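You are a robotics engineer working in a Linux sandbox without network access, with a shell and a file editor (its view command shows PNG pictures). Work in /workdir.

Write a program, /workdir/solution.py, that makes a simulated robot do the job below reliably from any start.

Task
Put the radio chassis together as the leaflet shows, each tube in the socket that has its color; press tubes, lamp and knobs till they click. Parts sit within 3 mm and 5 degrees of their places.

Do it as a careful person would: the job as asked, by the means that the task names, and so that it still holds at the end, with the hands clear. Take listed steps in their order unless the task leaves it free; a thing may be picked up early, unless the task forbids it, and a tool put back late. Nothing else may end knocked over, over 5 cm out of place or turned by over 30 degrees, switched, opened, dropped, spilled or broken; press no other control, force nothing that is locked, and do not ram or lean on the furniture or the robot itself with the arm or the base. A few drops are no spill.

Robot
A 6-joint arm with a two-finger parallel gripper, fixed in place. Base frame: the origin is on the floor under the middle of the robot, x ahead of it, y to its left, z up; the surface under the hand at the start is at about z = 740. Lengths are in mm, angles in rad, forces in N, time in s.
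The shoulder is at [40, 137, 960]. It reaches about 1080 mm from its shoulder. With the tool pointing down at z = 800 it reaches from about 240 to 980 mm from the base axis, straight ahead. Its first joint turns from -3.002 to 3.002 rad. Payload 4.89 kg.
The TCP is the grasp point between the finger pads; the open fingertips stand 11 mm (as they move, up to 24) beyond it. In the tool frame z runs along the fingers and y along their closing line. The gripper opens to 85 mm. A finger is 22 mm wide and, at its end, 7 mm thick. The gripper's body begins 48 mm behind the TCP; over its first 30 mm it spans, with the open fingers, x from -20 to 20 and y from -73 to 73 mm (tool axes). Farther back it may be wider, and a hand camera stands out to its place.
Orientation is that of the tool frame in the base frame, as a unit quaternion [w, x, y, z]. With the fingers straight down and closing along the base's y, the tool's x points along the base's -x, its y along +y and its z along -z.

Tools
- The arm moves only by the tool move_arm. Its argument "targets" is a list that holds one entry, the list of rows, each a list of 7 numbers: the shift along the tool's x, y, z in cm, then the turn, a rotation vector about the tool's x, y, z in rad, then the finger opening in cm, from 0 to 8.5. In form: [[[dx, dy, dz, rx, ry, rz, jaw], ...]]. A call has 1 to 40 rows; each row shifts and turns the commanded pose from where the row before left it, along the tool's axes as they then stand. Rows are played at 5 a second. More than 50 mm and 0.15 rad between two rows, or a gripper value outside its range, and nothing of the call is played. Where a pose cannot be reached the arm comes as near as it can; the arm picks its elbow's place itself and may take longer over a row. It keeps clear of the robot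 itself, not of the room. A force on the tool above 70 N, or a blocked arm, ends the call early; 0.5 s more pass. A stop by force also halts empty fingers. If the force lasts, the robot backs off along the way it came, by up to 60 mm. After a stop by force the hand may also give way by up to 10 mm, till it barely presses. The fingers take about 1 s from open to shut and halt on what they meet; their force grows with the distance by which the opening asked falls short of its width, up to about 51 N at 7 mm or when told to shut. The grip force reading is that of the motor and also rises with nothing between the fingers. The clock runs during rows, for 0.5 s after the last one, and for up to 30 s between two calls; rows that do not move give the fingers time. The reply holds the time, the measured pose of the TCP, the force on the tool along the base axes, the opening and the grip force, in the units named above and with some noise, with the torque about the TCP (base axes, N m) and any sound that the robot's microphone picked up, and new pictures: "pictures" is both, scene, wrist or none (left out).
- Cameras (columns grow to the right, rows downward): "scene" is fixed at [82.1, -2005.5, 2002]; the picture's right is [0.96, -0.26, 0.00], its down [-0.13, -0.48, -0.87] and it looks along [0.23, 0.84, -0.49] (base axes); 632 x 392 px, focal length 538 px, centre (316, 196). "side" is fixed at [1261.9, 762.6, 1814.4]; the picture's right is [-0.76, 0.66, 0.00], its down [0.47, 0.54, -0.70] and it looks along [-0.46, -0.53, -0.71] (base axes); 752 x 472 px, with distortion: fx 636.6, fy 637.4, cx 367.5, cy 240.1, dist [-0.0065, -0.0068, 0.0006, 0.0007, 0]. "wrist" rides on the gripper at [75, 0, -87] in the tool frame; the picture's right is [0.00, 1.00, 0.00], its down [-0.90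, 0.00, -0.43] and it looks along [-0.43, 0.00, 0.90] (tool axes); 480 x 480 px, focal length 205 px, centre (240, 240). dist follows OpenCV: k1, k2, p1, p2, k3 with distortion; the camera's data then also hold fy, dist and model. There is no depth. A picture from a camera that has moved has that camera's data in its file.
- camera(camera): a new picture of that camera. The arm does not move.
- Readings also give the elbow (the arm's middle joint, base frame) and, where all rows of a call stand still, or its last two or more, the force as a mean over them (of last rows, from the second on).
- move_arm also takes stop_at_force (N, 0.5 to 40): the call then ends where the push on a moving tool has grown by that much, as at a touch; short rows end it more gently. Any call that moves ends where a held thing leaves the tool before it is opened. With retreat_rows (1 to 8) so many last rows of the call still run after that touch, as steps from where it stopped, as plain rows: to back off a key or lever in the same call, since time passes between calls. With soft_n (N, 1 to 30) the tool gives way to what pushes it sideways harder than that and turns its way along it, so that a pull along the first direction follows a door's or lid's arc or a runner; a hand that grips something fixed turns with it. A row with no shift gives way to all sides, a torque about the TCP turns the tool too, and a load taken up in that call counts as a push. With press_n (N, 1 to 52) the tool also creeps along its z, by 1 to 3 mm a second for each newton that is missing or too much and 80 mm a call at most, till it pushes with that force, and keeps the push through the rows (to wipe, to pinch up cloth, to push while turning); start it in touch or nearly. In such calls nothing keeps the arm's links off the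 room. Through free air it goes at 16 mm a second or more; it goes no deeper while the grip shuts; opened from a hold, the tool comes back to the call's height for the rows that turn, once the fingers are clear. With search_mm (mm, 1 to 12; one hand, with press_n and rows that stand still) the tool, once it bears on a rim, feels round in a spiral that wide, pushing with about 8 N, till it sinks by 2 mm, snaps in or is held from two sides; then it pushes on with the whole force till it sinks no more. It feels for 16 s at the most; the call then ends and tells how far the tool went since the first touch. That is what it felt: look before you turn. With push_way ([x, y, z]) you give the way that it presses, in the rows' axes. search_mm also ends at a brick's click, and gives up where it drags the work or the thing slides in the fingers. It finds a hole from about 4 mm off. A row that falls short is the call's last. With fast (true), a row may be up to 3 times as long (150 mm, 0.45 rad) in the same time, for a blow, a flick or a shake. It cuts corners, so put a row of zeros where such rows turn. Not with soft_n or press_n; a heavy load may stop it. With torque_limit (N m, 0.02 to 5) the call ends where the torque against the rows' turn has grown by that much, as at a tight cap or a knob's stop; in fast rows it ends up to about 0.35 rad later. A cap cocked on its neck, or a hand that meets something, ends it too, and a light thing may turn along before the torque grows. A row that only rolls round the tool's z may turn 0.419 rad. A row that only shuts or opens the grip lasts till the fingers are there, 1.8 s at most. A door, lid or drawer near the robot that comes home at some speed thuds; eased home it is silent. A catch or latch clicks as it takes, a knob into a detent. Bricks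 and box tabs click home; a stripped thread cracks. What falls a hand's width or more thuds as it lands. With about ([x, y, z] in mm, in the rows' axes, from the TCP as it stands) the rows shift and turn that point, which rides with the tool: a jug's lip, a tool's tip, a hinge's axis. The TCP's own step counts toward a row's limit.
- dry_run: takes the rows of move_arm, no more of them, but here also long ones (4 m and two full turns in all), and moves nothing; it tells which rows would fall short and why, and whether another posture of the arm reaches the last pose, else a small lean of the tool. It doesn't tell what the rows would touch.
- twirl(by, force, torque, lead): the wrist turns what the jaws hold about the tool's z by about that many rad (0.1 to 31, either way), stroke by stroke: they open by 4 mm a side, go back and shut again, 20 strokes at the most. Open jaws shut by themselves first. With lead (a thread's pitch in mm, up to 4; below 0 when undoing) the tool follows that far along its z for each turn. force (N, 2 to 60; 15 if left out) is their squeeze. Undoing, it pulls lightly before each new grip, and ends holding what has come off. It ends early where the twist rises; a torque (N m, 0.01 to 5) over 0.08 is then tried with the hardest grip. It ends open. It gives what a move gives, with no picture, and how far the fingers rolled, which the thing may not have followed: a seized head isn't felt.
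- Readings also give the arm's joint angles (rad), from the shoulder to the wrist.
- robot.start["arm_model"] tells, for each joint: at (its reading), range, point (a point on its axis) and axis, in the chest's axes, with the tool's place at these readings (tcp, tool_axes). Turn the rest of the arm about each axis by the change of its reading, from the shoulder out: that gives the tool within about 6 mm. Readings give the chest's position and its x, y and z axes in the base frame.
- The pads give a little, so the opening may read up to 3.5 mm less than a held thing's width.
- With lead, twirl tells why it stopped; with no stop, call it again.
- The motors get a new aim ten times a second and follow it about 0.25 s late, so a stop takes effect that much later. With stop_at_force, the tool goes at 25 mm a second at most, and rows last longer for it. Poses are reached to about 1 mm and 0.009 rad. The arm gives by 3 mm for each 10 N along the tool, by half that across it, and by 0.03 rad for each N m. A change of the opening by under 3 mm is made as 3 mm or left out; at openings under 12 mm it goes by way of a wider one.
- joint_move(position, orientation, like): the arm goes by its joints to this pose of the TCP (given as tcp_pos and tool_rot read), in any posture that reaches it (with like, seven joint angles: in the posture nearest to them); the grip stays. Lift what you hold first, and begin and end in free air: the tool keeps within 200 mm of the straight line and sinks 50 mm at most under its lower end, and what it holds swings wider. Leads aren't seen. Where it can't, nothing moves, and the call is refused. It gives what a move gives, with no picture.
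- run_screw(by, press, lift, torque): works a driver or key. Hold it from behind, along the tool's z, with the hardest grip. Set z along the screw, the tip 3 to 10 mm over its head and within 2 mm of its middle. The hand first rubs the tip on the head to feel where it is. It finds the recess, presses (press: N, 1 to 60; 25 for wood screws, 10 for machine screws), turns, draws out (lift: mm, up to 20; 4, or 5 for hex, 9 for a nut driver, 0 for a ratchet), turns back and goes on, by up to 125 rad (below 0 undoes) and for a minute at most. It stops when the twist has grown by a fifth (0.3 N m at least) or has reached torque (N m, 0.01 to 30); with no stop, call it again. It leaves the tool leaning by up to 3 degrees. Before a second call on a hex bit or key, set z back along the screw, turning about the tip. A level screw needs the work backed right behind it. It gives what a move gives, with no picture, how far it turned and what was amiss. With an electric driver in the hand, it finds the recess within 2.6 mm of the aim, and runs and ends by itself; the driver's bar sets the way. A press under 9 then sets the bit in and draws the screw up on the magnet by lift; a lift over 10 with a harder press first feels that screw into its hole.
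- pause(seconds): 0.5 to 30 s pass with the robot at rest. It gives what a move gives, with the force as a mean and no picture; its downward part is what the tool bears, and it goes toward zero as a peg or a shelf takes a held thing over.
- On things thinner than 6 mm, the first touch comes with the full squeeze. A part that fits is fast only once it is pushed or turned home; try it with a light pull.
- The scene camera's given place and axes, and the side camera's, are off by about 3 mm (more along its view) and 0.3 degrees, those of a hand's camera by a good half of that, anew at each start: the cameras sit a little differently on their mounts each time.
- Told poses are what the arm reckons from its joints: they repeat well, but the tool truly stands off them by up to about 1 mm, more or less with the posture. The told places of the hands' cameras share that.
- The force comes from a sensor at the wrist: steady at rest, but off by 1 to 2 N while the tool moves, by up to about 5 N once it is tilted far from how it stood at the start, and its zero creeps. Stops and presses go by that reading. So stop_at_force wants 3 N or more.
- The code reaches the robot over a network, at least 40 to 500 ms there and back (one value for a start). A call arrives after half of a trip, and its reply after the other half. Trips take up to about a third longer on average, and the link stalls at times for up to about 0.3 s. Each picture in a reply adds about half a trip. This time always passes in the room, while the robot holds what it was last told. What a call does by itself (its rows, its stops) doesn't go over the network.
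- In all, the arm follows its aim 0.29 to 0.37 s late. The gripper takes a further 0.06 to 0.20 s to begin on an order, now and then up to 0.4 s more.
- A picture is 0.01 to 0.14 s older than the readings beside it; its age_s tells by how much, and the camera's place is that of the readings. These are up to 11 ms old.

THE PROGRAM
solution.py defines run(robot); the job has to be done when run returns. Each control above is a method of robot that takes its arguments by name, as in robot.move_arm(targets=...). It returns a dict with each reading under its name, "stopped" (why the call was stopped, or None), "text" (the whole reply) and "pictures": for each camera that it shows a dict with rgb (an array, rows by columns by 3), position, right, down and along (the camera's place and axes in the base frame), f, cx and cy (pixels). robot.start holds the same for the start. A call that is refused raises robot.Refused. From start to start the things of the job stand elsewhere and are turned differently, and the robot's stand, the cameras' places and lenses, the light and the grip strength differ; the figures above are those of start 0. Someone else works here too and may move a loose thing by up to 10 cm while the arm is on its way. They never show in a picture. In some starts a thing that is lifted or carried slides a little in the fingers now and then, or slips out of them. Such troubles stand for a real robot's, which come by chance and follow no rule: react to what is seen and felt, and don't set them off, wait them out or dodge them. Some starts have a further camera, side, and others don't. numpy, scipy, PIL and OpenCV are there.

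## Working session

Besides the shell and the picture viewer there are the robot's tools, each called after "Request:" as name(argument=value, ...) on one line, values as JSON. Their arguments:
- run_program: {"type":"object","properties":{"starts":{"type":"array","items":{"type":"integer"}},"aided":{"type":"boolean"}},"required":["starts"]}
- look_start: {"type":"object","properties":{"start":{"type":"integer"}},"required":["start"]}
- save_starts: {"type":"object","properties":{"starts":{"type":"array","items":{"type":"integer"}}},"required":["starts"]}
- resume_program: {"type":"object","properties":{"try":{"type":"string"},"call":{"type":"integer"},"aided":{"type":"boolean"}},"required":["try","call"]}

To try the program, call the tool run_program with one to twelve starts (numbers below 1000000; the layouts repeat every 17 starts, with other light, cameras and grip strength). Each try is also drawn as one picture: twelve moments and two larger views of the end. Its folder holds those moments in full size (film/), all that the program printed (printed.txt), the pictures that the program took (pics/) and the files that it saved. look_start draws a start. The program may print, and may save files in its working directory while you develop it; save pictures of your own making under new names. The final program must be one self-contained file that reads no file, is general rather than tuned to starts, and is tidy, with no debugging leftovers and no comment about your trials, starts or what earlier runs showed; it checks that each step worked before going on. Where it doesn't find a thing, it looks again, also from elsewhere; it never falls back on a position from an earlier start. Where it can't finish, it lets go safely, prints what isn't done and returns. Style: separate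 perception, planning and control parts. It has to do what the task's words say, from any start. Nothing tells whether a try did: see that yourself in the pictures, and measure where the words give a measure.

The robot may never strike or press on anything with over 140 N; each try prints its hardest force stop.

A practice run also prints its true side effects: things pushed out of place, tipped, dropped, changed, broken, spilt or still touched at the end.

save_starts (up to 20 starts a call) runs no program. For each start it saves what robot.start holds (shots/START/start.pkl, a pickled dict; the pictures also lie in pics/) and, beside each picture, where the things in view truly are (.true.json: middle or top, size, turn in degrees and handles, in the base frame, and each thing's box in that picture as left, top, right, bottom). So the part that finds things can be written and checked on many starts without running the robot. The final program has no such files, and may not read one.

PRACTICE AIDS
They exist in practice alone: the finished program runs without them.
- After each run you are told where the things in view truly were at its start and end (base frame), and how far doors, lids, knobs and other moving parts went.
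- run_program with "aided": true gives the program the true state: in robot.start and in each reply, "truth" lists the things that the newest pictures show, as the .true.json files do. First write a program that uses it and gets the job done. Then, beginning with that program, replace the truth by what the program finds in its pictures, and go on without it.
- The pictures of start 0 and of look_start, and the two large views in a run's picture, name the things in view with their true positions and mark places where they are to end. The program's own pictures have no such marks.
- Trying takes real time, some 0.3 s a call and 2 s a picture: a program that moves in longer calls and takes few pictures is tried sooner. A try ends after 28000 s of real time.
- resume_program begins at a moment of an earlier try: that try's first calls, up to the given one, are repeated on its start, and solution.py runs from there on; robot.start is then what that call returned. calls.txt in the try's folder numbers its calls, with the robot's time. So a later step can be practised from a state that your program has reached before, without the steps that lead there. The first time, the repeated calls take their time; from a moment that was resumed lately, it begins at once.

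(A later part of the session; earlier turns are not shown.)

```bash
cd /workdir && cat src/c_perception.py
```

```text
# ======================================================================================
# Perception
# ======================================================================================

BIN_LOW, BIN_SIZE, BIN_COUNT = np.array([-1.0, -1.4, -2.2]), np.array([0.04, 0.05, 0.25]), (68, 52, 15)
VOXEL = 2.5
INSET = 2.5
TABLE_HEIGHT = 740.0
TABLE_AREA = (730, -80), (350, 680)
MIN_SUPPORT, MIN_WORTH = 0.33, 0.55


def read_pose(reply):
    return frame(Rotation.from_quat(np.roll(reply['tool_rot'], -1)).as_matrix(), reply['tcp_pos'])


def camera_pose(picture):
    axes = np.stack([picture['right'], picture['down'], picture['along']], 1)
    return frame(Rotation.from_matrix(axes).as_matrix(), picture['position'])


class Camera:
    """The wrist camera: its told and its true pose in the tool frame, and the colour of the light."""

    def __init__(self, start):
        tool = frame(Rotation.from_matrix(np.transpose(start['arm_model']['tool_axes'])).as_matrix(), start['tcp_pos'])
        self.told = inverse(tool) @ camera_pose(start['pictures']['wrist'])
        self.mount = self.told.copy()
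        self.table_colour = self.likeness = None

    def learn_light(self, views):
        """Takes the commonest colour for the table's, and rates every colour for each material."""
        colours = np.vstack([view.colours[:view.size[1] // 2:3, ::3].reshape(-1, 3) for view in views])
        self.table_colour = np.median(colours, 0)
        for width in (0.1, 0.06, 0.04, 0.04):
            self.table_colour = np.median(colours[length((colours - self.table_colour)[:, :2]) < width], 0)
        counts = np.bincount(self.colour_bin(colours), minlength=np.prod(BIN_COUNT)).reshape(BIN_COUNT)
        usual = ndimage.gaussian_filter(counts / len(colours), (0.8, 0.8, 1.2)).ravel() + 0.3 / counts.size
        bins = BIN_LOW + (np.indices(BIN_COUNT).reshape(3, -1).T + 0.5) * BIN_SIZE
        self.likeness = {'mirror': np.zeros(len(bins), np.float32)}
        for name, mean in COLOURS.items():
            tint = np.array(mean[:2]) - GREY
            variance = np.diag([0, 0, 0.4 ** 2])
            variance[:2, :2] = np.outer(tint, tint) * 0.22 ** 2 + np.eye(2) * (0.04 + 0.03 * mean[2] ** 2) ** 2
            density = sum(share * (1 + dot(offset @ np.linalg.inv(variance), offset) / 6) ** -4.5
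                          for share, offset in ((1, bins - mean), (0.35, bins - mean - SHADE)))
            self.likeness[name] = np.minimum(np.log(0.25 + 0.75 * density / density.sum() / usual), 3).astype(np.float32)

    def colour_bin(self, colours):
        index = ((colours - self.table_colour - BIN_LOW) / BIN_SIZE).astype(int)
        return np.ravel_multi_index(np.moveaxis(index, -1, 0), BIN_COUNT, mode='clip')


class View:
    """A picture of the wrist camera, with the pose of the tool that it was taken from."""

    def __init__(self, reply, camera):
        picture = reply['pictures']['wrist']
        self.camera, self.focal = camera, picture['f']
        self.centre = np.array([picture['cx'], picture['cy']]) - 0.5
        self.tool = frame((camera_pose(picture) @ inverse(camera.told))[:3, :3], reply['tcp_pos'])
        self.opening = round(reply['gripper_width'])
        self.rgb = picture['rgb']
        self.size = np.array(self.rgb.shape[1::-1])
        self.tone = np.sqrt(cv2.GaussianBlur(self.rgb.astype(np.float32), (0, 0), 0.7) / 255 + 0.02)
        logs = np.log(cv2.GaussianBlur(self.rgb.astype(np.float32), (0, 0), 0.8) + 5)
        self.colours = np.dstack([logs[..., 0] - logs[..., 1], logs[..., 2] - logs[..., 1], logs.mean(-1)])
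        self.grain = np.median(length(self.tone[:, 2:] - self.tone[:, :-2])) / 2

    @property
    def pose(self):
        return self.tool @ self.camera.mount

    def pixels(self, local):
        """The pixels of points given in the camera's frame."""
        return self.centre + self.focal * local[..., :2] / np.maximum(local[..., 2:], 1.0)

    def project(self, points):
        return self.pixels(apply(inverse(self.pose), points))

    def frames(self, pixels, border=4):
        return np.all((pixels > border) & (pixels < self.size - 1 - border), -1)

    def sees(self, points, things):
        """Which points are in the picture and hidden neither by the hand nor by (shape, pose) things."""
        eye = self.pose[:3, 3]
        seen = self.frames(self.project(points))
        start = points + 0.6 * unit(eye - points)
        step = eye - start
        local = apply(inverse(self.tool), start), rotate(inverse(self.tool), step)
        for box in hand_boxes(self.opening):
            seen &= ~box.blocks(*local, -0.7)
        for shape, pose in things:
            offset = apply(pose, shape.middle) - start
            t = np.clip(dot(offset, step) / dot(step, step), 0, 1)
            near = seen & (length(offset - t[:, None] * step) < shape.radius + 2)
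            if near.any():
                back = inverse(pose)
                seen[near] = ~shape.blocks(apply(back, start[near]), rotate(back, step[near]))
        return seen

    def likeness(self, points, material):
        """How much more like this material than like anything else the points look, as a logarithm."""
        return self.camera.likeness[material][self.camera.colour_bin(lookup(self.colours, self.project(points)[None])[0])]

    def colour_bins(self, known):
        """The colour bin of each pixel; -1 where the hand or the hull of a known cloud of points shows."""
        bins = self.camera.colour_bin(self.colours).astype(np.float32)
        hand = [apply(self.tool, list(product(*zip(box.low, box.high)))) for box in hand_boxes(self.opening)]
        for cloud in hand + [cloud for cloud in known if apply(inverse(self.pose), cloud)[:, 2].min() > 30]:
            cv2.fillConvexPoly(bins, cv2.convexHull(self.project(cloud).round().astype(np.int32)), -1)
        return bins

    def find_edges(self, pixels, normals, reach):
        """The offsets along the normals of the best edges within reach, and their strengths (0..1)."""
        offsets = np.arange(-reach - 1, reach + 1.01, 1 / 3)
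        line = pixels[:, None] + normals[:, None] * offsets[:, None]
        tangents = (normals[:, ::-1] * (-1, 1))[:, None]
        before, on, after = (lookup(self.tone, line + k * tangents, cv2.INTER_CUBIC) for k in (-1, 0, 1))
        profile = (before + on + after) / 3
        slope = length(profile[:, 4:] - profile[:, :-4]) * 0.75
        peaks = (slope[:, 1:-1] >= slope[:, :-2]) & (slope[:, 1:-1] > slope[:, 2:])
        merit = peaks * slope[:, 1:-1] * np.exp(-0.5 * (offsets[3:-3] / (0.6 * reach)) ** 2)
        rows, best = np.arange(len(pixels)), merit.argmax(1) + 1
        left, peak, right = (slope[rows, best + k] for k in (-1, 0, 1))
        fraction = np.clip(0.5 * (left - right) / np.minimum(left - 2 * peak + right, -1e-9), -1, 1)
        across = np.maximum(peak - length(after - before)[rows, best + 2] / 2, 0) * merit.any(1)
        return offsets[best + 2] + fraction / 3, across ** 2 / (across ** 2 + (2.5 * self.grain + 0.004) ** 2)


def lookup(image, pixels, how=cv2.INTER_LINEAR):
    """The image's values at pixels given as an array of rows by columns by 2."""
    return cv2.remap(image, pixels.astype(np.float32), None, how)


@dataclass
class Match:
    """A pose fitted to pictures. `support` is the share of the edges in view that were found."""
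    pose: np.ndarray
    support: float = 0.0
    count: float = 0.0


def edge_equations(view, points, tangents, pivot, reach):
    """Measures edges. Returns offsets, strengths and the offsets' slopes by body and camera motion."""
    camera = view.pose
    local, direction = apply(inverse(camera), points), rotate(inverse(camera), tangents)
    pixels = view.pixels(local)
    along = view.pixels(local + 0.1 * direction) - pixels
    normals = unit(along)[:, ::-1] * (-1, 1)
    offsets, strengths = view.find_edges(pixels, normals, reach)
    slope = np.c_[normals, -dot(normals, local[:, :2]) / local[:, 2]] * (view.focal / local[:, 2:])
    in_base = rotate(camera, slope)
    return offsets, strengths, np.c_[in_base, np.cross(points - pivot, in_base), -slope, -np.cross(local, slope)]


def fit(shape, pose, views, others=(), reaches=(4, 3, 2, 2), freedom=(5, 5, 5, 0.3, 0.3, 0.3), axes=np.eye(3),
        fixed=np.zeros(3), calibrate=False):
    """Moves a shape till its edges lie on those in the pictures.

    `freedom` is the expected error of the pose along and about `axes`. Edges that only tell about
    the direction `fixed` count little. With `calibrate` the camera's mount is corrected as well.
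    Neighbouring edge points share their errors, so together they count for no more than the
    shape's size warrants.
    """
    basis = np.kron(np.eye(2), axes)
    stiffness = np.zeros((12, 12))
    stiffness[:6, :6] = basis @ np.diag(1 / np.square(freedom)) @ basis.T
    stiffness[6:, 6:] = np.diag(1 / np.square([4, 4, 4, 0.01, 0.01, 0.01])) * (1 if calibrate else 1e12)
    total, outlines = np.zeros(12), []
    for stage, reach in enumerate(reaches):
        if stage in (0, len(reaches) - 2):
            outlines = [(view, *visible_outline(shape, pose, view, others)) for view in views]
        pivot = apply(pose, shape.middle)
        equations = [edge_equations(view, apply(pose, points), rotate(pose, tangents), pivot, reach)
                     for view, points, tangents in outlines if len(points)]
        if not equations:
            return Match(pose)
        offsets, strengths, slopes = (np.concatenate(column) for column in zip(*equations))
        emphasis = 1 - 0.9 * (unit(slopes[:, :3]) @ fixed) ** 2
        step, trust = np.zeros(12), emphasis * min(1, 0.4 * shape.radius * len(equations) / emphasis.sum())
        for width in np.geomspace(0.6 * reach, max(0.5, 0.25 * reach), 5):
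            weights = trust * strengths / (1 + ((offsets - slopes @ step) / width) ** 2) ** 2
            normal = slopes.T @ (slopes * weights[:, None]) + stiffness
            step = np.linalg.solve(normal, slopes.T @ (weights * offsets) - stiffness @ total)
        total += step
        pose = moved(turned(pose, step[3:6], pivot), step[:3])
        if calibrate:
            views[0].camera.mount = views[0].camera.mount @ frame(origin=step[6:9]) @ turn(step[9:])
    support = np.average(strengths * np.exp(-((offsets - slopes @ step) / 0.9) ** 2), weights=emphasis)
    return Match(pose, support, emphasis.sum())


def visible_outline(shape, pose, view, others):
    eye = apply(inverse(pose), view.pose[:3, 3])
    points, tangents = shape.outline(eye)
    sideways = length(np.cross(unit(eye - points), tangents)) > 0.25
    points, tangents = points[sideways], tangents[sideways]
    seen = view.sees(apply(pose, points), [(shape, pose), *others])
    return points[seen], tangents[seen]


def colour_agreement(shape, pose, views, others):
    """How well the pictures show each of a shape's materials where the pose puts it (0: by chance)."""
    pick = np.random.default_rng(0).permutation(len(shape.points))[:500]
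    points, normals, colours = apply(pose, shape.points[pick]), rotate(pose, shape.normals[pick]), shape.colours[pick]
    ratings = {}
    for view in views:
        seen = dot(normals, unit(view.pose[:3, 3] - points)) > 0.35
        seen[seen] = view.sees(points[seen], [(shape, pose), *others])
        for name in set(colours[seen]):
            ratings.setdefault(name, []).extend(view.likeness(points[seen & (colours == name)], name))
    weights = [np.sqrt(len(values)) for values in ratings.values()]
    return np.average([np.mean(values) for values in ratings.values()], weights=weights) if ratings else 0.0


class ColourVolume:
    """For each material, how much each point over the table looks like it, averaged over the views."""

    def __init__(self, views, low, high, materials, known):
        self.low = np.array(low, float)
        columns, rows, levels = np.ceil((high - self.low) / VOXEL).astype(int)
        table = np.stack([views[0].camera.likeness[name] for name in materials], 1)
        values = np.zeros((len(materials), levels, rows, columns), np.int8)
        pictures = [(view, view.colour_bins(known)) for view in views]
        for level in range(levels):
            total, count = np.zeros((rows * columns, len(materials)), np.float32), np.ones(rows * columns, np.float32)
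            for view, bins in pictures:
                plane = (inverse(view.pose) @ frame(np.eye(3) * VOXEL, self.low + level * VOXEL * Z))[:3, [0, 1, 3]]
                lens = np.array([[view.focal, 0, view.centre[0]], [0, view.focal, view.centre[1]], [0, 0, 1]])
                seen = cv2.warpPerspective(bins, lens @ plane, (columns, rows), borderValue=-1,
                                           flags=cv2.INTER_NEAREST | cv2.WARP_INVERSE_MAP).ravel()
                depth = plane[2, 0] * np.arange(columns) + plane[2, 1] * np.arange(rows)[:, None] + plane[2, 2]
                inside = np.flatnonzero((seen >= 0) & (depth.ravel() > 40) & (depth.ravel() < 520))
                total[inside] += table[seen[inside].astype(int)]
                count[inside] += 1
            values[:, level] = np.round(32 * total / count[:, None]).T.reshape(-1, rows, columns)
        self.layers, self.size = dict(zip(materials, values)), (levels, rows, columns)

    def contrast(self, material, size):
        """The likeness to a material, less that of the surroundings; a rim is only a thin line."""
        layers = self.layers[material]
        if material == 'rim':
            return layers - ndimage.uniform_filter(layers, (1, 5, 5), np.int16)
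        return layers - ndimage.uniform_filter(np.maximum(layers, 0), (1, round(size / VOXEL), round(size / VOXEL)), np.int16)

    @staticmethod
    def probes(thing, rest):
        """Points that show from above on a resting thing, with their materials and weights."""
        shape = thing.shape
        free = ~shape.blocks(shape.points + 0.5 * shape.normals, np.tile(200 * rest[2, :3], (len(shape.points), 1)))
        free &= rotate(rest, shape.normals)[:, 2] > -0.05
        probes = []
        for name in sorted(set(shape.colours[free]) & set(COLOURS)):
            inside = shape.points - (INSET if name != 'rim' else 0) * shape.normals
            choice = np.random.default_rng(0).permutation(inside[free & (shape.colours == name)])
            weight = np.sqrt(len(choice)) * (2 if name == thing.colour else 1)
            probes += [(point, name, weight / len(choice[:30])) for point in apply(rest, choice[:30])]
        points, names, weights = zip(*probes)
        return np.array(points), names, np.float32(weights / np.sum(weights))

    def proposals(self, thing, heights, count, allowed):
        """The likeliest poses of a thing that rests at one of these heights and in an allowed place."""
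        levels, rows, columns = self.size
        shape = thing.shape
        edge = int(shape.radius / VOXEL) + 2
        contrast = {name: np.pad(self.contrast(name, 2 * shape.radius), ((0, 0), (edge, edge), (edge, edge)))
< truncated lines 268-278 >
...low[2]) * Z) / VOXEL).astype(int)
                score = penalty.copy()
                for (x, y, z), name, weight in zip(cells + (edge, edge, 0), names, weights):
                    score += weight * contrast[name][np.clip(z, 0, levels - 1), y:y + rows, x:x + columns]
                for _ in range(4):
                    _, best, _, (x, y) = cv2.minMaxLoc(score)
                    found.append((best, shift(*places[y, x, :2], height) @ about(Z, heading) @ rest))
                    cv2.circle(score, (x, y), 7, -999, -1)
        kept, spacing = [], np.clip(0.6 * shape.radius, 15, 40)
        for _, pose in sorted(found, key=lambda entry: -entry[0]):
            close = [other for other in kept if length(apply(other, shape.middle) - apply(pose, shape.middle)) < spacing]
            if len(close) < 4 and all(length(rotation_vector(inverse(other) @ thing.spun_like(pose, other))) > 0.5
                                      or abs(other[2, 3] - pose[2, 3]) > 5 for other in close):
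                kept.append(pose)
                if len(kept) == count:
                    break
        return kept


class Scene:
    """Where the chassis, the trays and the parts are, as far as the pictures have shown."""

    def __init__(self, start):
        self.camera = Camera(start)
        self.floor = TABLE_HEIGHT
        self.chassis = Thing('chassis', chassis_shape(), 'blue', tilts(0))
        self.trays = [Thing('tube tray', tube_tray_shape(), 'dark wood', tilts(0)),
                      Thing('parts tray', parts_tray_shape(), 'wood', tilts(0))]
        self.parts = kit()
        self.steps = leaflet()
        self.seats = sum(self.steps, [])

    def things(self, *without):
        return [thing for thing in (self.chassis, *self.trays, *self.parts)
                if thing.pose is not None and thing not in without]

    def bodies(self, *without):
        return [(thing.shape, thing.pose) for thing in self.things(*without)]

    def seated_parts(self):
        return [seat.part for seat in self.seats if seat.part]

    def loose_parts(self):
        return [part for part in self.parts if part not in self.seated_parts()]

    def seat_pose(self, seat):
        return self.chassis.pose @ shift(*seat.place)

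    def before_leaflet(self, places):
        return apply(inverse(self.chassis.pose), places)[..., 0] < 130

    def beside_chassis(self, places):
        return self.before_leaflet(places) & np.any(np.abs(apply(inverse(self.chassis.pose), places)[..., :2]) > (95, 155), -1)

    def near_trays(self, places):
        near = [length(places - tray.pose[:3, 3]) < 260 if tray.pose is not None else places[..., 0] > 0 for tray in self.trays]
        return self.beside_chassis(places) & np.any(near, 0)

    def clear_of_fixtures(self, places):
        fixtures = self.things(*self.parts)
        return self.beside_chassis(places) & np.all([length(places - thing.pose[:3, 3]) > 190 for thing in fixtures], 0)

    def volume(self, wanted, views, middle, reach, height=110):
        """The colours of the wanted things in a box on the table, as far as no known part explains them."""
        corner, middle = np.array([*np.broadcast_to(reach, 2), 0]), np.array([*middle[:2], self.floor])
        materials = sorted({name for thing in wanted for name in thing.shape.colours} & set(COLOURS))
        known = [apply(part.pose, part.shape.cloud) for part in self.things(self.chassis, *self.trays, *wanted)]
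        if self.chassis.pose is not None and self.chassis not in wanted:
            known += [apply(self.chassis.pose @ solid.at, solid.faces(4)[0]) for solid in self.chassis.shape.solids[1:]]
        return ColourVolume(views, middle - corner, middle + corner + height * Z, materials, known)

    @staticmethod
    def nearest_views(views, point, count):
        views = [view for view in views if view.sees(point[None], [])[0]]
        return sorted(views, key=lambda view: length(view.pose[:3, 3] - point))[:count]

    def overlaps(self, thing, pose):
        """Whether a thing in this pose would lie in the table, in the chassis or in another part."""
        points = apply(pose, thing.shape.points[::3] - 2 * thing.shape.normals[::3])
        inside = np.zeros(len(points), bool)
        for other in self.things(thing, *self.trays):
            if length(other.middle - points[0]) < other.shape.radius + 2 * thing.shape.radius:
                inside |= other.shape.blocks(apply(inverse(other.pose), points), 0 * points + 0.01)
                if other.name == thing.name and length(other.middle - apply(pose, thing.shape.middle)) < 15:
                    return True
        return points[:, 2].min() < self.floor - 3 or inside.mean() > 0.15

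    def rate(self, thing, match, views):
        """The worth of a match by its edges and colours; 0 if it isn't to be believed."""
        if match.count < 25 or match.support < MIN_SUPPORT:
            return 0.0
        colour = colour_agreement(thing.shape, match.pose, views, self.bodies(thing))
        needed = -0.5 if thing.colour == 'rim' else 0.1
        return match.support + 0.1 * colour if colour > needed else 0.0

    def find_fixture(self, thing, volume, views, allowed, count=6):
        """Looks for the chassis or a tray, which stand flat on the table."""
        matches = [fit(thing.shape, pose, self.nearest_views(views, pose[:3, 3], 6), self.bodies(thing),
                       (9, 7, 5, 4, 3, 2, 2), (9, 9, 1.5, 1e-4, 1e-4, 0.06))
                   for pose in volume.proposals(thing, [self.floor], count, allowed)]
        best = max(matches, key=lambda match: match.support)
        report(f'  {thing.name} {[round(float(m.support), 2) for m in matches]}')  # dev
        if best.support > 0.25:
            self.place_fixture(thing, best.pose)
        return best.support > 0.25

    def adjust_tray(self, tray, views):
        """Fits a tray from several poses near its own, as shadows and its outline can mislead."""
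        views = self.nearest_views(views, tray.middle, 7)
        changes = [about(Z, np.pi), *shift([0, 5, -5, 0, 0], [0, 0, 0, 5, -5])]
        matches = [fit(tray.shape, tray.pose @ change, views, self.bodies(tray), (4, 3, 2, 2), (3, 3, 0.5, 1e-4, 1e-4, 0.03))
                   for change in changes]
        tray.pose = max(matches, key=lambda match: match.support).pose
        report(f'  adjust {tray.name} {[round(float(m.support), 2) for m in matches]} {describe(tray)}')  # dev

    def calibrate(self, views):
        """Corrects the camera's mount so that the chassis looks right from all sides."""
        views = self.nearest_views(views, self.chassis.middle, 14)
        match = fit(self.chassis.shape, self.chassis.pose, views, self.bodies(self.chassis), (7, 6, 5, 4, 3, 2, 2),
                    (5, 5, 5, 1e-4, 1e-4, 0.05), calibrate=True)
        self.chassis.pose, self.floor = match.pose, match.pose[2, 3]

    def find_part(self, part, volume, views, heights, allowed, count=14):
        """Looks for a part that rests at one of these heights over the table."""
        best, found = MIN_WORTH, None
        part.lose()
        for pose in volume.proposals(part, self.floor + np.array(heights), count, allowed):
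            near = self.nearest_views(views, apply(pose, part.shape.middle), 5)
            match = fit(part.shape, pose, near, self.bodies(), (10, 7, 5, 3, 2, 2), (6, 6, 6, 0.25, 0.25, 0.25))
            worth = self.rate(part, match, near)
            if worth > best and not self.overlaps(part, match.pose):
                best, found = worth, match.pose
        part.pose = found
        report(f'  found {part.name} {best:.2f} {describe(part)}')  # dev
        return found is not None and self.track(part, self.nearest_views(views, part.middle, 6))

    def find_parts(self, views):
        """Looks by the trays for the parts that are still missing. True if all are found."""
        for _ in range(2):
            missing = [part for part in self.parts if part.pose is None]
            volume = self.volume(missing, views, *TABLE_AREA) if missing else None
            for part in missing:
                self.find_part(part, volume, views, (DIAL_BLOCK,) if part.name == 'dial plate' else (0, 6), self.near_trays)
        return all(part.pose is not None for part in self.parts)

    def find_again(self, thing, views, middle, reach):
        """Looks for a thing that has been moved or has fallen, on whatever it may have come to rest."""
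        volume = self.volume([thing], views, middle, reach, 150)
        if thing in self.parts:
            heights = (0, 6, DIAL_BLOCK if thing.name == 'dial plate' else 14, DECK, DECK + 9)
            return self.find_part(thing, volume, views, heights, self.before_leaflet, 40)
        return self.find_fixture(thing, volume, views, lambda places: places[..., 0] > 0, 10)

    def track(self, part, views, error=1.5):
        """Corrects a part's pose from fresh pictures. False if it isn't where it was."""
        others = self.bodies(part)
        angle = 2 * error / part.shape.radius
        match = fit(part.shape, part.pose, views, others, (5, 3, 2, 2), (error,) * 3 + (angle,) * 3)
        if match.support < 0.5 and len(views) > 1:
            wider = fit(part.shape, part.pose, views, others, (14, 10, 7, 5, 3, 2, 2), (6, 6, 6, 0.25, 0.25, 0.25))
            match = wider if wider.support > max(match.support + 0.1, 0.45) else match
        lean = angle_between(match.pose[:3, 2], UP)
        if lean < 0.04 + 0.9 / part.shape.radius:
            upright = turned(match.pose, unit(np.cross(match.pose[:3, 2], UP)) * lean, apply(match.pose, part.shape.middle))
            level = fit(part.shape, upright, views, others, (2, 2), (1, 1, 1, 1e-4, 1e-4, angle))
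            match = level if level.support > match.support - 0.03 else match
        believed = self.rate(part, match, views) > 0
        report(f'  track {part.name} {believed} {match.support:.2f} n{match.count:.0f} {change(part, part.pose, match.pose)}')  # dev
        if believed:
            part.pose = match.pose
        return believed

    def support(self, thing, view):
        """How well one picture bears out a thing's pose; None if too little of the thing is in view."""
        size = thing.shape.radius
        if length(view.pose[:3, 3] - thing.middle) > 260 + 2 * size:
            return None
        match = fit(thing.shape, thing.pose, [view], self.bodies(thing), (3, 2), (1.5,) * 3 + (2 / size,) * 3)
        return match.support if match.count >= max(size, 20) else None

    def doubted(self, things, views):
        """Those of the things that the pictures should show in their places, and don't."""
        supports = [[value for view in views if (value := self.support(thing, view)) is not None] for thing in things]
        report('  watch ' + ' '.join(f'{t.name[:5]} {max(v):.2f}' for t, v in zip(things, supports) if v and max(v) < 0.4))  # dev
        return [thing for thing, values in zip(things, supports) if values and max(values) < 0.16]

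    def place_fixture(self, thing, pose):
        """Sets the pose of a tray, or of the chassis together with the parts on it."""
        for seat in self.seats:
            if seat.part and thing is self.chassis:
                seat.part.pose = pose @ inverse(thing.pose) @ seat.part.pose
        thing.pose = pose

    def is_seated(self, part, seat):
        goal = self.seat_pose(seat)
        error = inverse(goal) @ part.spun_like(part.pose, goal)
        return length(apply(error, part.shape.middle) - part.shape.middle) < 4 and length(rotation_vector(error)) < 0.12

    def track_chassis(self, view):
        """Corrects the chassis's pose from a fresh picture. False if it isn't where it was."""
        for reaches, error in (((3, 2, 2), 0.7), ((16, 12, 8, 5, 3, 2, 2), 10)):
            match = fit(self.chassis.shape, self.chassis.pose, [view], self.bodies(self.chassis), reaches,
                        (error, error, 0.4, 1e-4, 1e-4, error / 150))
            report(f'  chassis {match.support:.2f} n{match.count:.0f} {change(self.chassis, self.chassis.pose, match.pose)}')  # dev
            if match.support > MIN_SUPPORT:
                self.place_fixture(self.chassis, match.pose)
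                return True
        return False

    @staticmethod
    def track_held(part, grip, view, pick):
        """The tool's pose in the held part's frame as the picture shows it; None if it can't be told.

        A part that has moved in the fingers has swung about their closing line, and has slid the
        way that was down at some time since the tool was at `pick`.
        """
        shape, pose, tool = part.shape, view.tool @ inverse(grip), view.tool
        cloud, pads, closing = apply(pose, shape.cloud), apply(tool, (0, 0, 10)), tool[:3, 1]
        size = length(cloud - pads).max()
        best = steady = fit(shape, pose, [view], [], (3, 2, 2), (0.5, 0.4, 0.5, 0.006, 0.015, 0.006), tool[:3, :3], closing)

        def worth(match):
            edges = (match.support - 0.25) * min(match.count / max(steady.count, 1), 1.2)
            return edges + 0.2 * colour_agreement(shape, match.pose, [view], [])

        most = worth(steady) + 0.05
        slants = spread(*sorted(np.arctan2(-at[2, 0], -at[2, 2]) for at in (pick, tool)), 0.5)
        swings = np.arange(-5, 6) * min(0.1, 3.5 / size)
        for slant, slide, swing in product(slants, np.arange(0, min(17, 0.5 * size), 3), swings):
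            axes = (tool @ about(Y, slant))[:3, :3]
            start = moved(turned(pose, swing * closing, pads), slide * axes[:, 2])
            match = fit(shape, start, [view], [], (4, 3, 2), (1.2, 0.4, 3, 0.008, 0.06, 0.008), axes, closing)
            handicap = 0.003 * length(apply(match.pose, shape.cloud) - cloud).mean()
            if match.support > best.support - 0.1 and (value := worth(match) - handicap) > most:
                best, most = match, value
        report(f'  held {part.name} {best.support:.2f} n{best.count:.0f} {change(part, pose, best.pose, view.tool)}')  # dev
        return inverse(best.pose) @ tool if best.support > 0.3 else None

    def turn_dot_up(self, can, views):
        """Makes the can's pose point to its end with the dot. False if neither end is in view."""
        votes = []
        for sign, z in ((1, 60.5), (-1, -0.5)):
            spot = apply(can.pose, 1.5 * circle(1.5, 1) + z * Z)
            for view in views:
                if sign * dot(can.pose[:3, 2], unit(view.pose[:3, 3] - spot[0])) > 0.3 and view.sees(spot, self.bodies(can)).all():
                    around = apply(can.pose, 8.5 * circle(8.5, 4) + z * Z)
                    colours = [np.median(lookup(view.colours, view.project(p)[None])[0], 0) for p in (spot, around)]
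                    votes.append(sign * (length((colours[0] - colours[1]) * (1, 1, 0.5)) - 0.22))
        report(f'  dot votes {np.round(votes, 2)}')  # dev
        if sum(votes) < 0:
            can.pose = can.pose @ shift(z=60) @ about(Y, np.pi)
        return abs(sum(votes)) > 0.1
```

```bash
cd /workdir && cat src/d_planning.py
```

```text
# ======================================================================================
# Planning
# ======================================================================================

BACK_OFF = 45.0
LIFT = 35.0
HOVER = 14.0
ROOM = 12.0
CARRY_HEIGHT = 105.0
REGRASP_COST = 1.5


class Kinematics:
    """The arm's joint angles in closed form, in the posture that it starts in."""

    def __init__(self, start):
        model = start['arm_model']
        points, axes = np.array(model['point']), np.array(model['axis'])
        self.base = points[0] + start['chest position']
        self.upper, self.fore = (length(np.cross(points[b] - points[a], axes[1])) for a, b in ((1, 3), (3, 4)))
        self.side = dot(points[5] - points[0], axes[1])
        self.wrist = abs(dot(points[6] - points[5], axes[5]))
        self.hand = dot(model['tcp'] - points[5], axes[6])

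    def solve(self, tools):
        """Returns the angles (turret, pitch, swing, roll) that make up the tools' orientations,
        the elbow's bend, and points along the wrist and the forearm."""
        x, z = tools[..., :3, 0], tools[..., :3, 2]
        centre = tools[..., :3, 3] - self.hand * z - self.base
        turret = (np.arctan2(centre[..., 1], centre[..., 0])
                  - np.arcsin(np.clip(self.side / length(centre[..., :2]), -1, 1)))
        ahead = np.stack([np.cos(turret), np.sin(turret), 0 * turret], -1)
        left = np.cross(UP, ahead)
        link = unit(np.cross(z, left))
        angles = np.stack([turret, np.arctan2(-link[..., 2], dot(link, ahead)), np.arcsin(np.clip(dot(z, left), -1, 1)),
                           np.arctan2(dot(np.cross(x, link), z), -dot(link, x))], -1)
        corner = centre - self.wrist * link
        out, up = dot(corner, ahead), corner[..., 2]
        bend = np.arccos(np.clip((out ** 2 + up ** 2 - self.upper ** 2 - self.fore ** 2) / (2 * self.upper * self.fore), -1, 1))
        lift = np.arctan2(out, up) - np.arctan2(self.fore * np.sin(bend), self.upper + self.fore * np.cos(bend))
        elbow = self.upper * (np.sin(lift)[..., None] * ahead + np.cos(lift)[..., None] * UP)
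        end = corner - self.side * left
        links = [(centre + 100 * z, centre - 25 * z), (centre, corner - 25 * link), (corner, end - 25 * left),
                 (end, (end + elbow) / 2)]
        return angles, bend, self.base + np.stack([a + t * (b - a) for a, b in links for t in np.linspace(0, 1, 6)], -2)

    def strain(self, tools):
        """A cost of each pose for the arm; infinite where it can't be reached."""
        angles, bend, _ = self.solve(tools)
        reached = (bend > 0.2) & (bend < 2.7) & np.all(np.abs(angles) < (2.0, 1.5, 1.3, 2.95), -1)
        return np.where(reached, 3 * np.maximum(0.55 - bend, 0) + 0.01 * angles[..., 3] ** 2, np.inf)

    def between(self, start, goal):
        """Poses along a straight line that start and end gently, with the wrist turning within its range."""
        angles = self.solve(np.array([start, goal]))[0]
        size = max(length(goal[:3, 3] - start[:3, 3]) / 30, np.abs(angles[1] - angles[0]).sum() / 0.095)
        t = (1 - np.cos(np.linspace(0, np.pi, int(size) + 3)[1:, None])) / 2
        turret, pitch, swing, roll = (angles[0] + t * (angles[1] - angles[0])).T
        rotation = about(Z, turret) @ about(Y, pitch) @ about(X, swing) @ DOWN @ about(Z, roll)
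        return moved(rotation, start[:3, 3] + t * (goal[:3, 3] - start[:3, 3]))


class Obstacles:
    """The table, the leaflet behind the chassis and the things in the scene, less those left out."""

    def __init__(self, scene, kinematics, *without):
        self.kinematics, self.floor = kinematics, scene.floor
        clouds = [apply(thing.pose, thing.shape.cloud) for thing in scene.things(*without)]
        self.points = np.vstack([[[0, 0, scene.floor + 9]], *clouds])
        self.points = self.points[self.points[:, 2] > scene.floor + 2]
        self.tree = cKDTree(self.points)
        self.leaflet = scene.chassis.pose[0, 3] + 110 if scene.chassis.pose is not None else np.inf

    def over_planes(self, points):
        height = points[..., 2] - self.floor
        return np.minimum(height, 0.87 * (self.leaflet - points[..., 0]) + 0.5 * height)

    def gap(self, points, limit):
        return np.minimum(self.tree.query(points, distance_upper_bound=limit)[0], self.over_planes(points))

    def clearance(self, tools, opening, load=None):
        """How far the hand, the arm and a load (points in the tool frame) stay from everything, up to ROOM."""
        boxes = hand_boxes(round(opening)) + ATTACHMENTS
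        low, high = np.array([box.low for box in boxes]), np.array([box.high for box in boxes])
        corners = np.vstack([list(product(*zip(a, b))) for a, b in zip(low, high)])
        hand = apply(tools, corners)
        gaps = np.minimum(self.over_planes(hand).min(-1), ROOM)
        gaps = np.minimum(gaps, (self.gap(self.kinematics.solve(tools)[2], 52 + ROOM).min(-1) - 52))
        if load is not None:
            gaps = np.minimum(gaps, self.gap(apply(tools, load), ROOM).min(-1))
        near = self.points[np.all((self.points > hand.min((0, 1)) - ROOM) & (self.points < hand.max((0, 1)) + ROOM), 1)]
        for k in np.flatnonzero(gaps > 0):
            local = (near - tools[k, :3, 3]) @ tools[k, :3, :3]
            local = local[(local[:, 2] < high[0, 2] + ROOM) & (np.abs(local[:, 1]) < high[:, 1].max() + ROOM)]
            local = local[(np.abs(local[:, 0]) < 20 + ROOM) | (local[:, 2] < ROOM - 78)][:, None]
            if len(local):
                outside = np.maximum(np.maximum(low - local, local - high), 0)
                gaps[k] = min(gaps[k], np.sqrt(dot(outside, outside).min()))
        return gaps


@dataclass
class Stance:
    """A pose of the tool on a part, and the opening with which the fingers come or go."""
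    cost: float
    tool: np.ndarray = None
    opening: float = 0.0


@dataclass
class Transfer:
    """One move of a part: to its seat, or to a rest on the table from which it can be taken better."""
    cost: float
    width: float
    pick: Stance
    place: Stance
    target: np.ndarray
    seat: Seat = None


def backed_off(tool, distance=BACK_OFF):
    return tool @ shift(z=-distance)


class Planner:
    """Chooses grasps, viewpoints and routes that are within reach and clear of everything known."""

    def __init__(self, scene, start):
        self.scene, self.kinematics = scene, Kinematics(start)

    def obstacles(self, *without):
        return Obstacles(self.scene, self.kinematics, *without)

    @staticmethod
    def spins(part, pose):
        """The poses in which the part is the same; for a round one, one of them has y level."""
        if part.symmetry:
            return pose @ about(Z, np.arange(part.symmetry) * 2 * np.pi / part.symmetry)
        return pose @ about(Z, np.arctan2(pose[2, 1], pose[2, 0] + 1e-9) + np.arange(24) * np.pi / 12)

    def stance(self, tools, width, obstacles, lift, plays):
        """The best of these poses for taking or leaving a part. `plays` pairs spare openings with costs."""
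        lean = np.arccos(np.clip(-tools[:, 2, 2], -1, 1))
        costs = 0.25 * lean ** 2 + 3 * tools[:, 2, 1] ** 2 * (np.abs(tools[:, 2, 1]) > 0.55)
        costs = costs + np.maximum.reduce([self.kinematics.strain(poses) for poses in
                                           (tools, backed_off(tools), moved(tools, lift * UP))])
        best = Stance(np.inf)
        for k in np.argsort(costs):
            if costs[k] >= best.cost or lean[k] > 1.45:
                continue
            shut = obstacles.clearance(tools[k:k + 1], width)[0]
            if shut > 1.2:
                shut = min(shut, obstacles.clearance(moved(tools[k], np.outer([10, 25, lift], UP)), width).min())
            for play, drawback in plays if shut > 1.2 else ():
                opening = min(width + play, FULL_OPENING)
                gap = min(shut, obstacles.clearance(backed_off(tools[k], np.array([0, 12, 28, BACK_OFF])), opening).min())
                cost = costs[k] + drawback + 1.5 * max(1 - gap / 6, 0) ** 2 + 0.1 * (1 - gap / ROOM)
                if gap > 1.2 and cost < best.cost:
                    best = Stance(cost, tools[k], opening)
                if gap >= shut:
                    break
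        return best

    def placement(self, part, grip, width, target, seat, obstacles):
        """The best stance in which to leave a part that is held with this grip at a target."""
        return self.stance(self.spins(part, target) @ grip, width, obstacles, seat.depth + HOVER if seat else LIFT, ((7, 0),))

    def corrected(self, stance, part, grip, width, target, seat):
        """The stance adapted to a new grip and target. Where room is short, a slight tilt is let pass."""
        obstacles, pose = self.obstacles(part), stance.tool @ inverse(grip)
        goal = part.spun_like(target, pose)
        tools = [goal @ grip]
        if length(rotation_vector(inverse(goal) @ pose)) < 0.06:
            tools.append(moved(stance.tool, (goal - pose)[:3, 3]))
        for tool in tools:
            if obstacles.clearance(tool[None], stance.opening)[0] > 0.3 and np.isfinite(self.kinematics.strain(tool)):
                return replace(stance, tool=tool)
        return self.placement(part, grip, width, target, seat, obstacles)

    def transfer(self, part, pose, target, seat, obstacles, bound=np.inf):
        """The best way to move a part from a pose to a target; None if there is none cheaper than `bound`."""
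        sources, best = self.spins(part, pose), None
        for grasp in sorted(part.grasps, key=lambda grasp: grasp.cost):
            cost = grasp.cost if seat else 0.4 * grasp.cost
            if cost >= bound:
                break
            pick = self.stance(sources @ grasp.tool, grasp.width, obstacles, LIFT, ((16, 0), (10, 0.2), (6, 0.6)))
            if cost + pick.cost < bound:
                place = self.placement(part, grasp.tool, grasp.width, target, seat, obstacles)
                if cost + pick.cost + place.cost < bound:
                    bound = cost + pick.cost + place.cost
                    best = Transfer(bound, grasp.width, pick, place, target, seat)
        return best

    def staging_spot(self, obstacles):
        """The roomiest place on the table between the trays and the chassis."""
        corners = np.array([thing.pose[:3, 3] for thing in (self.scene.chassis, *self.scene.trays) if thing.pose is not None])
        spots = np.random.default_rng(0).dirichlet(np.ones(len(corners)), 300) @ corners
        spot = spots[np.argmax(obstacles.tree.query(spots)[0])]
        return np.array([*spot[:2], self.scene.floor])

    def staging_poses(self, part, obstacles, rests=None):
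        """Poses on the free table in several directions: in these rests, or else in those that are easy to take."""
        spot, poses = self.staging_spot(obstacles), []
        for rest in rests or part.rests[1 if part.name in ('lamp', 'speaker') else 0:2]:
            turns = part.symmetry if abs(rest[2, 2]) > 0.999 else 1
            poses += list(about(Z, spread(0, 2 * np.pi / turns, 1.05 if turns == 1 else 0.5)) @ rest) if turns else [rest]
        return [moved(pose, spot - apply(pose, part.shape.middle) * (1, 1, 0) - apply(pose, part.shape.cloud)[:, 2].min() * UP)
                for pose in poses]

    def first_transfer(self, part, pose, seat, obstacles, stages, bound=np.inf):
        """The first move on the cheapest way to the seat that passes one pose of each stage at most."""
        best = self.transfer(part, pose, self.scene.seat_pose(seat), seat, obstacles, bound)
        for rest in stages[0] if stages else ():
            left = (best.cost if best else bound) - REGRASP_COST
            first = self.transfer(part, pose, rest, None, obstacles, left)
            onward = first and self.first_transfer(part, rest, seat, obstacles, stages[1:], left - first.cost)
            if onward:
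                best = replace(first, cost=first.cost + onward.cost + REGRASP_COST)
        return best

    def next_transfer(self, part, seat):
        """The next move on the way of a part to its seat, or None."""
        obstacles = self.obstacles(part)
        easy, every = (self.staging_poses(part, obstacles, rests) for rests in (None, part.rests))
        return (self.first_transfer(part, part.pose, seat, obstacles, [easy])
                or self.first_transfer(part, part.pose, seat, obstacles, [every, easy]))

    def way_to_table(self, part, grip, width):
        """The best way to put a held part down, or None."""
        obstacles = self.obstacles(part)
        places = [(self.placement(part, grip, width, rest, None, obstacles), rest) for rest in self.staging_poses(part, obstacles)]
        place, rest = min(places, key=lambda entry: entry[0].cost)
        return Transfer(place.cost, width, None, place, rest) if place.tool is not None else None

    def clearing(self, part):
        """A loose neighbour of a part, and a move that takes it out of the way; or None."""
        neighbours = [other for other in self.scene.loose_parts() if other is not part and other.pose is not None]
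        for other in sorted(neighbours, key=lambda other: length(other.middle - part.middle) - other.shape.radius)[:3]:
            obstacles, best = self.obstacles(other), None
            if length(other.middle - part.middle) < other.shape.radius + 80:
                for rest in self.staging_poses(other, obstacles):
                    best = self.transfer(other, other.pose, rest, None, obstacles, best.cost if best else np.inf) or best
            if best:
                return other, best
        return None

    def lift(self, part, tool, width):
        """The step by which to lift a part: straight up, unless another part hangs over it."""
        others = Obstacles(self.scene, self.kinematics, part, self.scene.chassis, *self.scene.trays)
        obstacles, cloud = self.obstacles(part), apply(part.pose, part.shape.cloud)
        steps = LIFT * np.vstack([UP] + [UP + slant * circle(1, 1) for slant in (0.4, 0.9)])
        ways = steps[:, None] * np.linspace(0.15, 1, 7)[:, None]
        gaps = [min(others.tree.query(cloud + way[:, None], distance_upper_bound=3)[0].min(), 3,
                    obstacles.clearance(moved(tool, way), width).min() + 1) for way in ways]
        return steps[0] if gaps[0] > 1.8 or abs(part.pose[2, 2]) > 0.99 else steps[np.argmax(gaps)]

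    def pressing(self, part):
        """The stance in which the shut fingertips lie on top of a part."""
        heart = apply(part.pose, (part.shape.cloud[:, 2].max() - 8) * Z)
        tools = [frame(origin=heart) @ about(Z, heading) @ about(Y, lean) @ DOWN @ shift(z=-8 - finger_reach(0))
                 for heading in np.arange(24) * np.pi / 12 for lean in (0, 0.15, 0.3, 0.45)]
        return self.stance(np.array(tools), 0, self.obstacles(part), HOVER, ((0, 0),))

    def overview(self, height, spacing):
        """Poses in arcs at a height over the table, from which the camera covers all of it."""
        poses = []
        for k, radius in enumerate(spread(490, 930, spacing)):
            for angle in spread(-1.05, 0.8, 1.3 * spacing / radius)[::1 if k % 2 else -1]:
                poses.append(self.raised(about(Z, angle) @ shift(radius, 0, self.scene.floor) @ DOWN, self.scene.floor + height))
        return poses

    def viewpoint(self, point, heading, slant, distance=210):
        """A free pose of the tool, as near as can be to one whose camera looks at the point that way."""
        changes = np.array(list(product((0, 0.4, -0.4, 0.9, -0.9, 1.5, -1.5, 2.3, -2.3, 3.1), (0, 0.15, 0.3, 0.5), (0, 25, 55, 100))))
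        headings, slants, distances = (changes + (heading, slant, distance)).T
        tools = about(Z, headings) @ about(Y, 0.3 - slants) @ DOWN
        sight = rotate(about(Z, headings) @ about(Y, -slants), -UP)
        tools = moved(tools, point - distances[:, None] * sight - rotate(tools, self.scene.camera.mount[:3, 3]))
        costs = self.kinematics.strain(tools) + np.abs(changes) @ (1, 2, 0.01)
        obstacles = self.obstacles()
        for k in np.argsort(costs)[:np.isfinite(costs).sum()]:
            if tools[k, 2, 3] > self.scene.floor + CARRY_HEIGHT + 15 and obstacles.clearance(tools[k:k + 1], FULL_OPENING)[0] >= ROOM:
                return tools[k]
        return None

    def raised(self, tool, height):
        """The pose brought up to this height, and drawn toward the robot as far as the arm's reach demands."""
        inward = unit((self.kinematics.base - tool[:3, 3]) * (1, 1, 0))
        poses = moved(tool, max(height - tool[2, 3], 0) * UP + np.outer(np.arange(0, 200, 8), inward))
        return poses[np.argmax(np.isfinite(self.kinematics.strain(poses)))]

    def route(self, start, goal, opening, held=None, grip=None):
        """Poses from start to goal that pass over everything, or None."""
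        obstacles = self.obstacles(held)
        load = apply(inverse(grip), held.shape.cloud[::3]) if held else None
        lowest = np.vstack([[[0, 0, 25]], load]) if held else np.array([[0, 0, 25]])
        hang = max(-rotate(pose, lowest)[:, 2].min() for pose in (start, goal))
        short = length(goal[:3, 3] - start[:3, 3]) < 60
        for height in self.scene.floor + hang + np.arange(30 if short else CARRY_HEIGHT, 300, 15):
            first, last = self.raised(start, height), self.raised(goal, height)
            legs = [self.kinematics.between(a, b) for a, b in ((start, first), (first, last), (last, goal))]
            if not all(np.isfinite(self.kinematics.strain(leg[:-1])).all() for leg in legs[1:]):
                continue
            gaps = [obstacles.clearance(leg, opening, load).min() for leg in legs]
            if gaps[1] >= ROOM - 2 and min(gaps) > 0.5:
                return np.concatenate([leg for leg in legs if not np.allclose(leg[0], leg[-1], atol=1e-5)] or legs[-1:])
        return None
```

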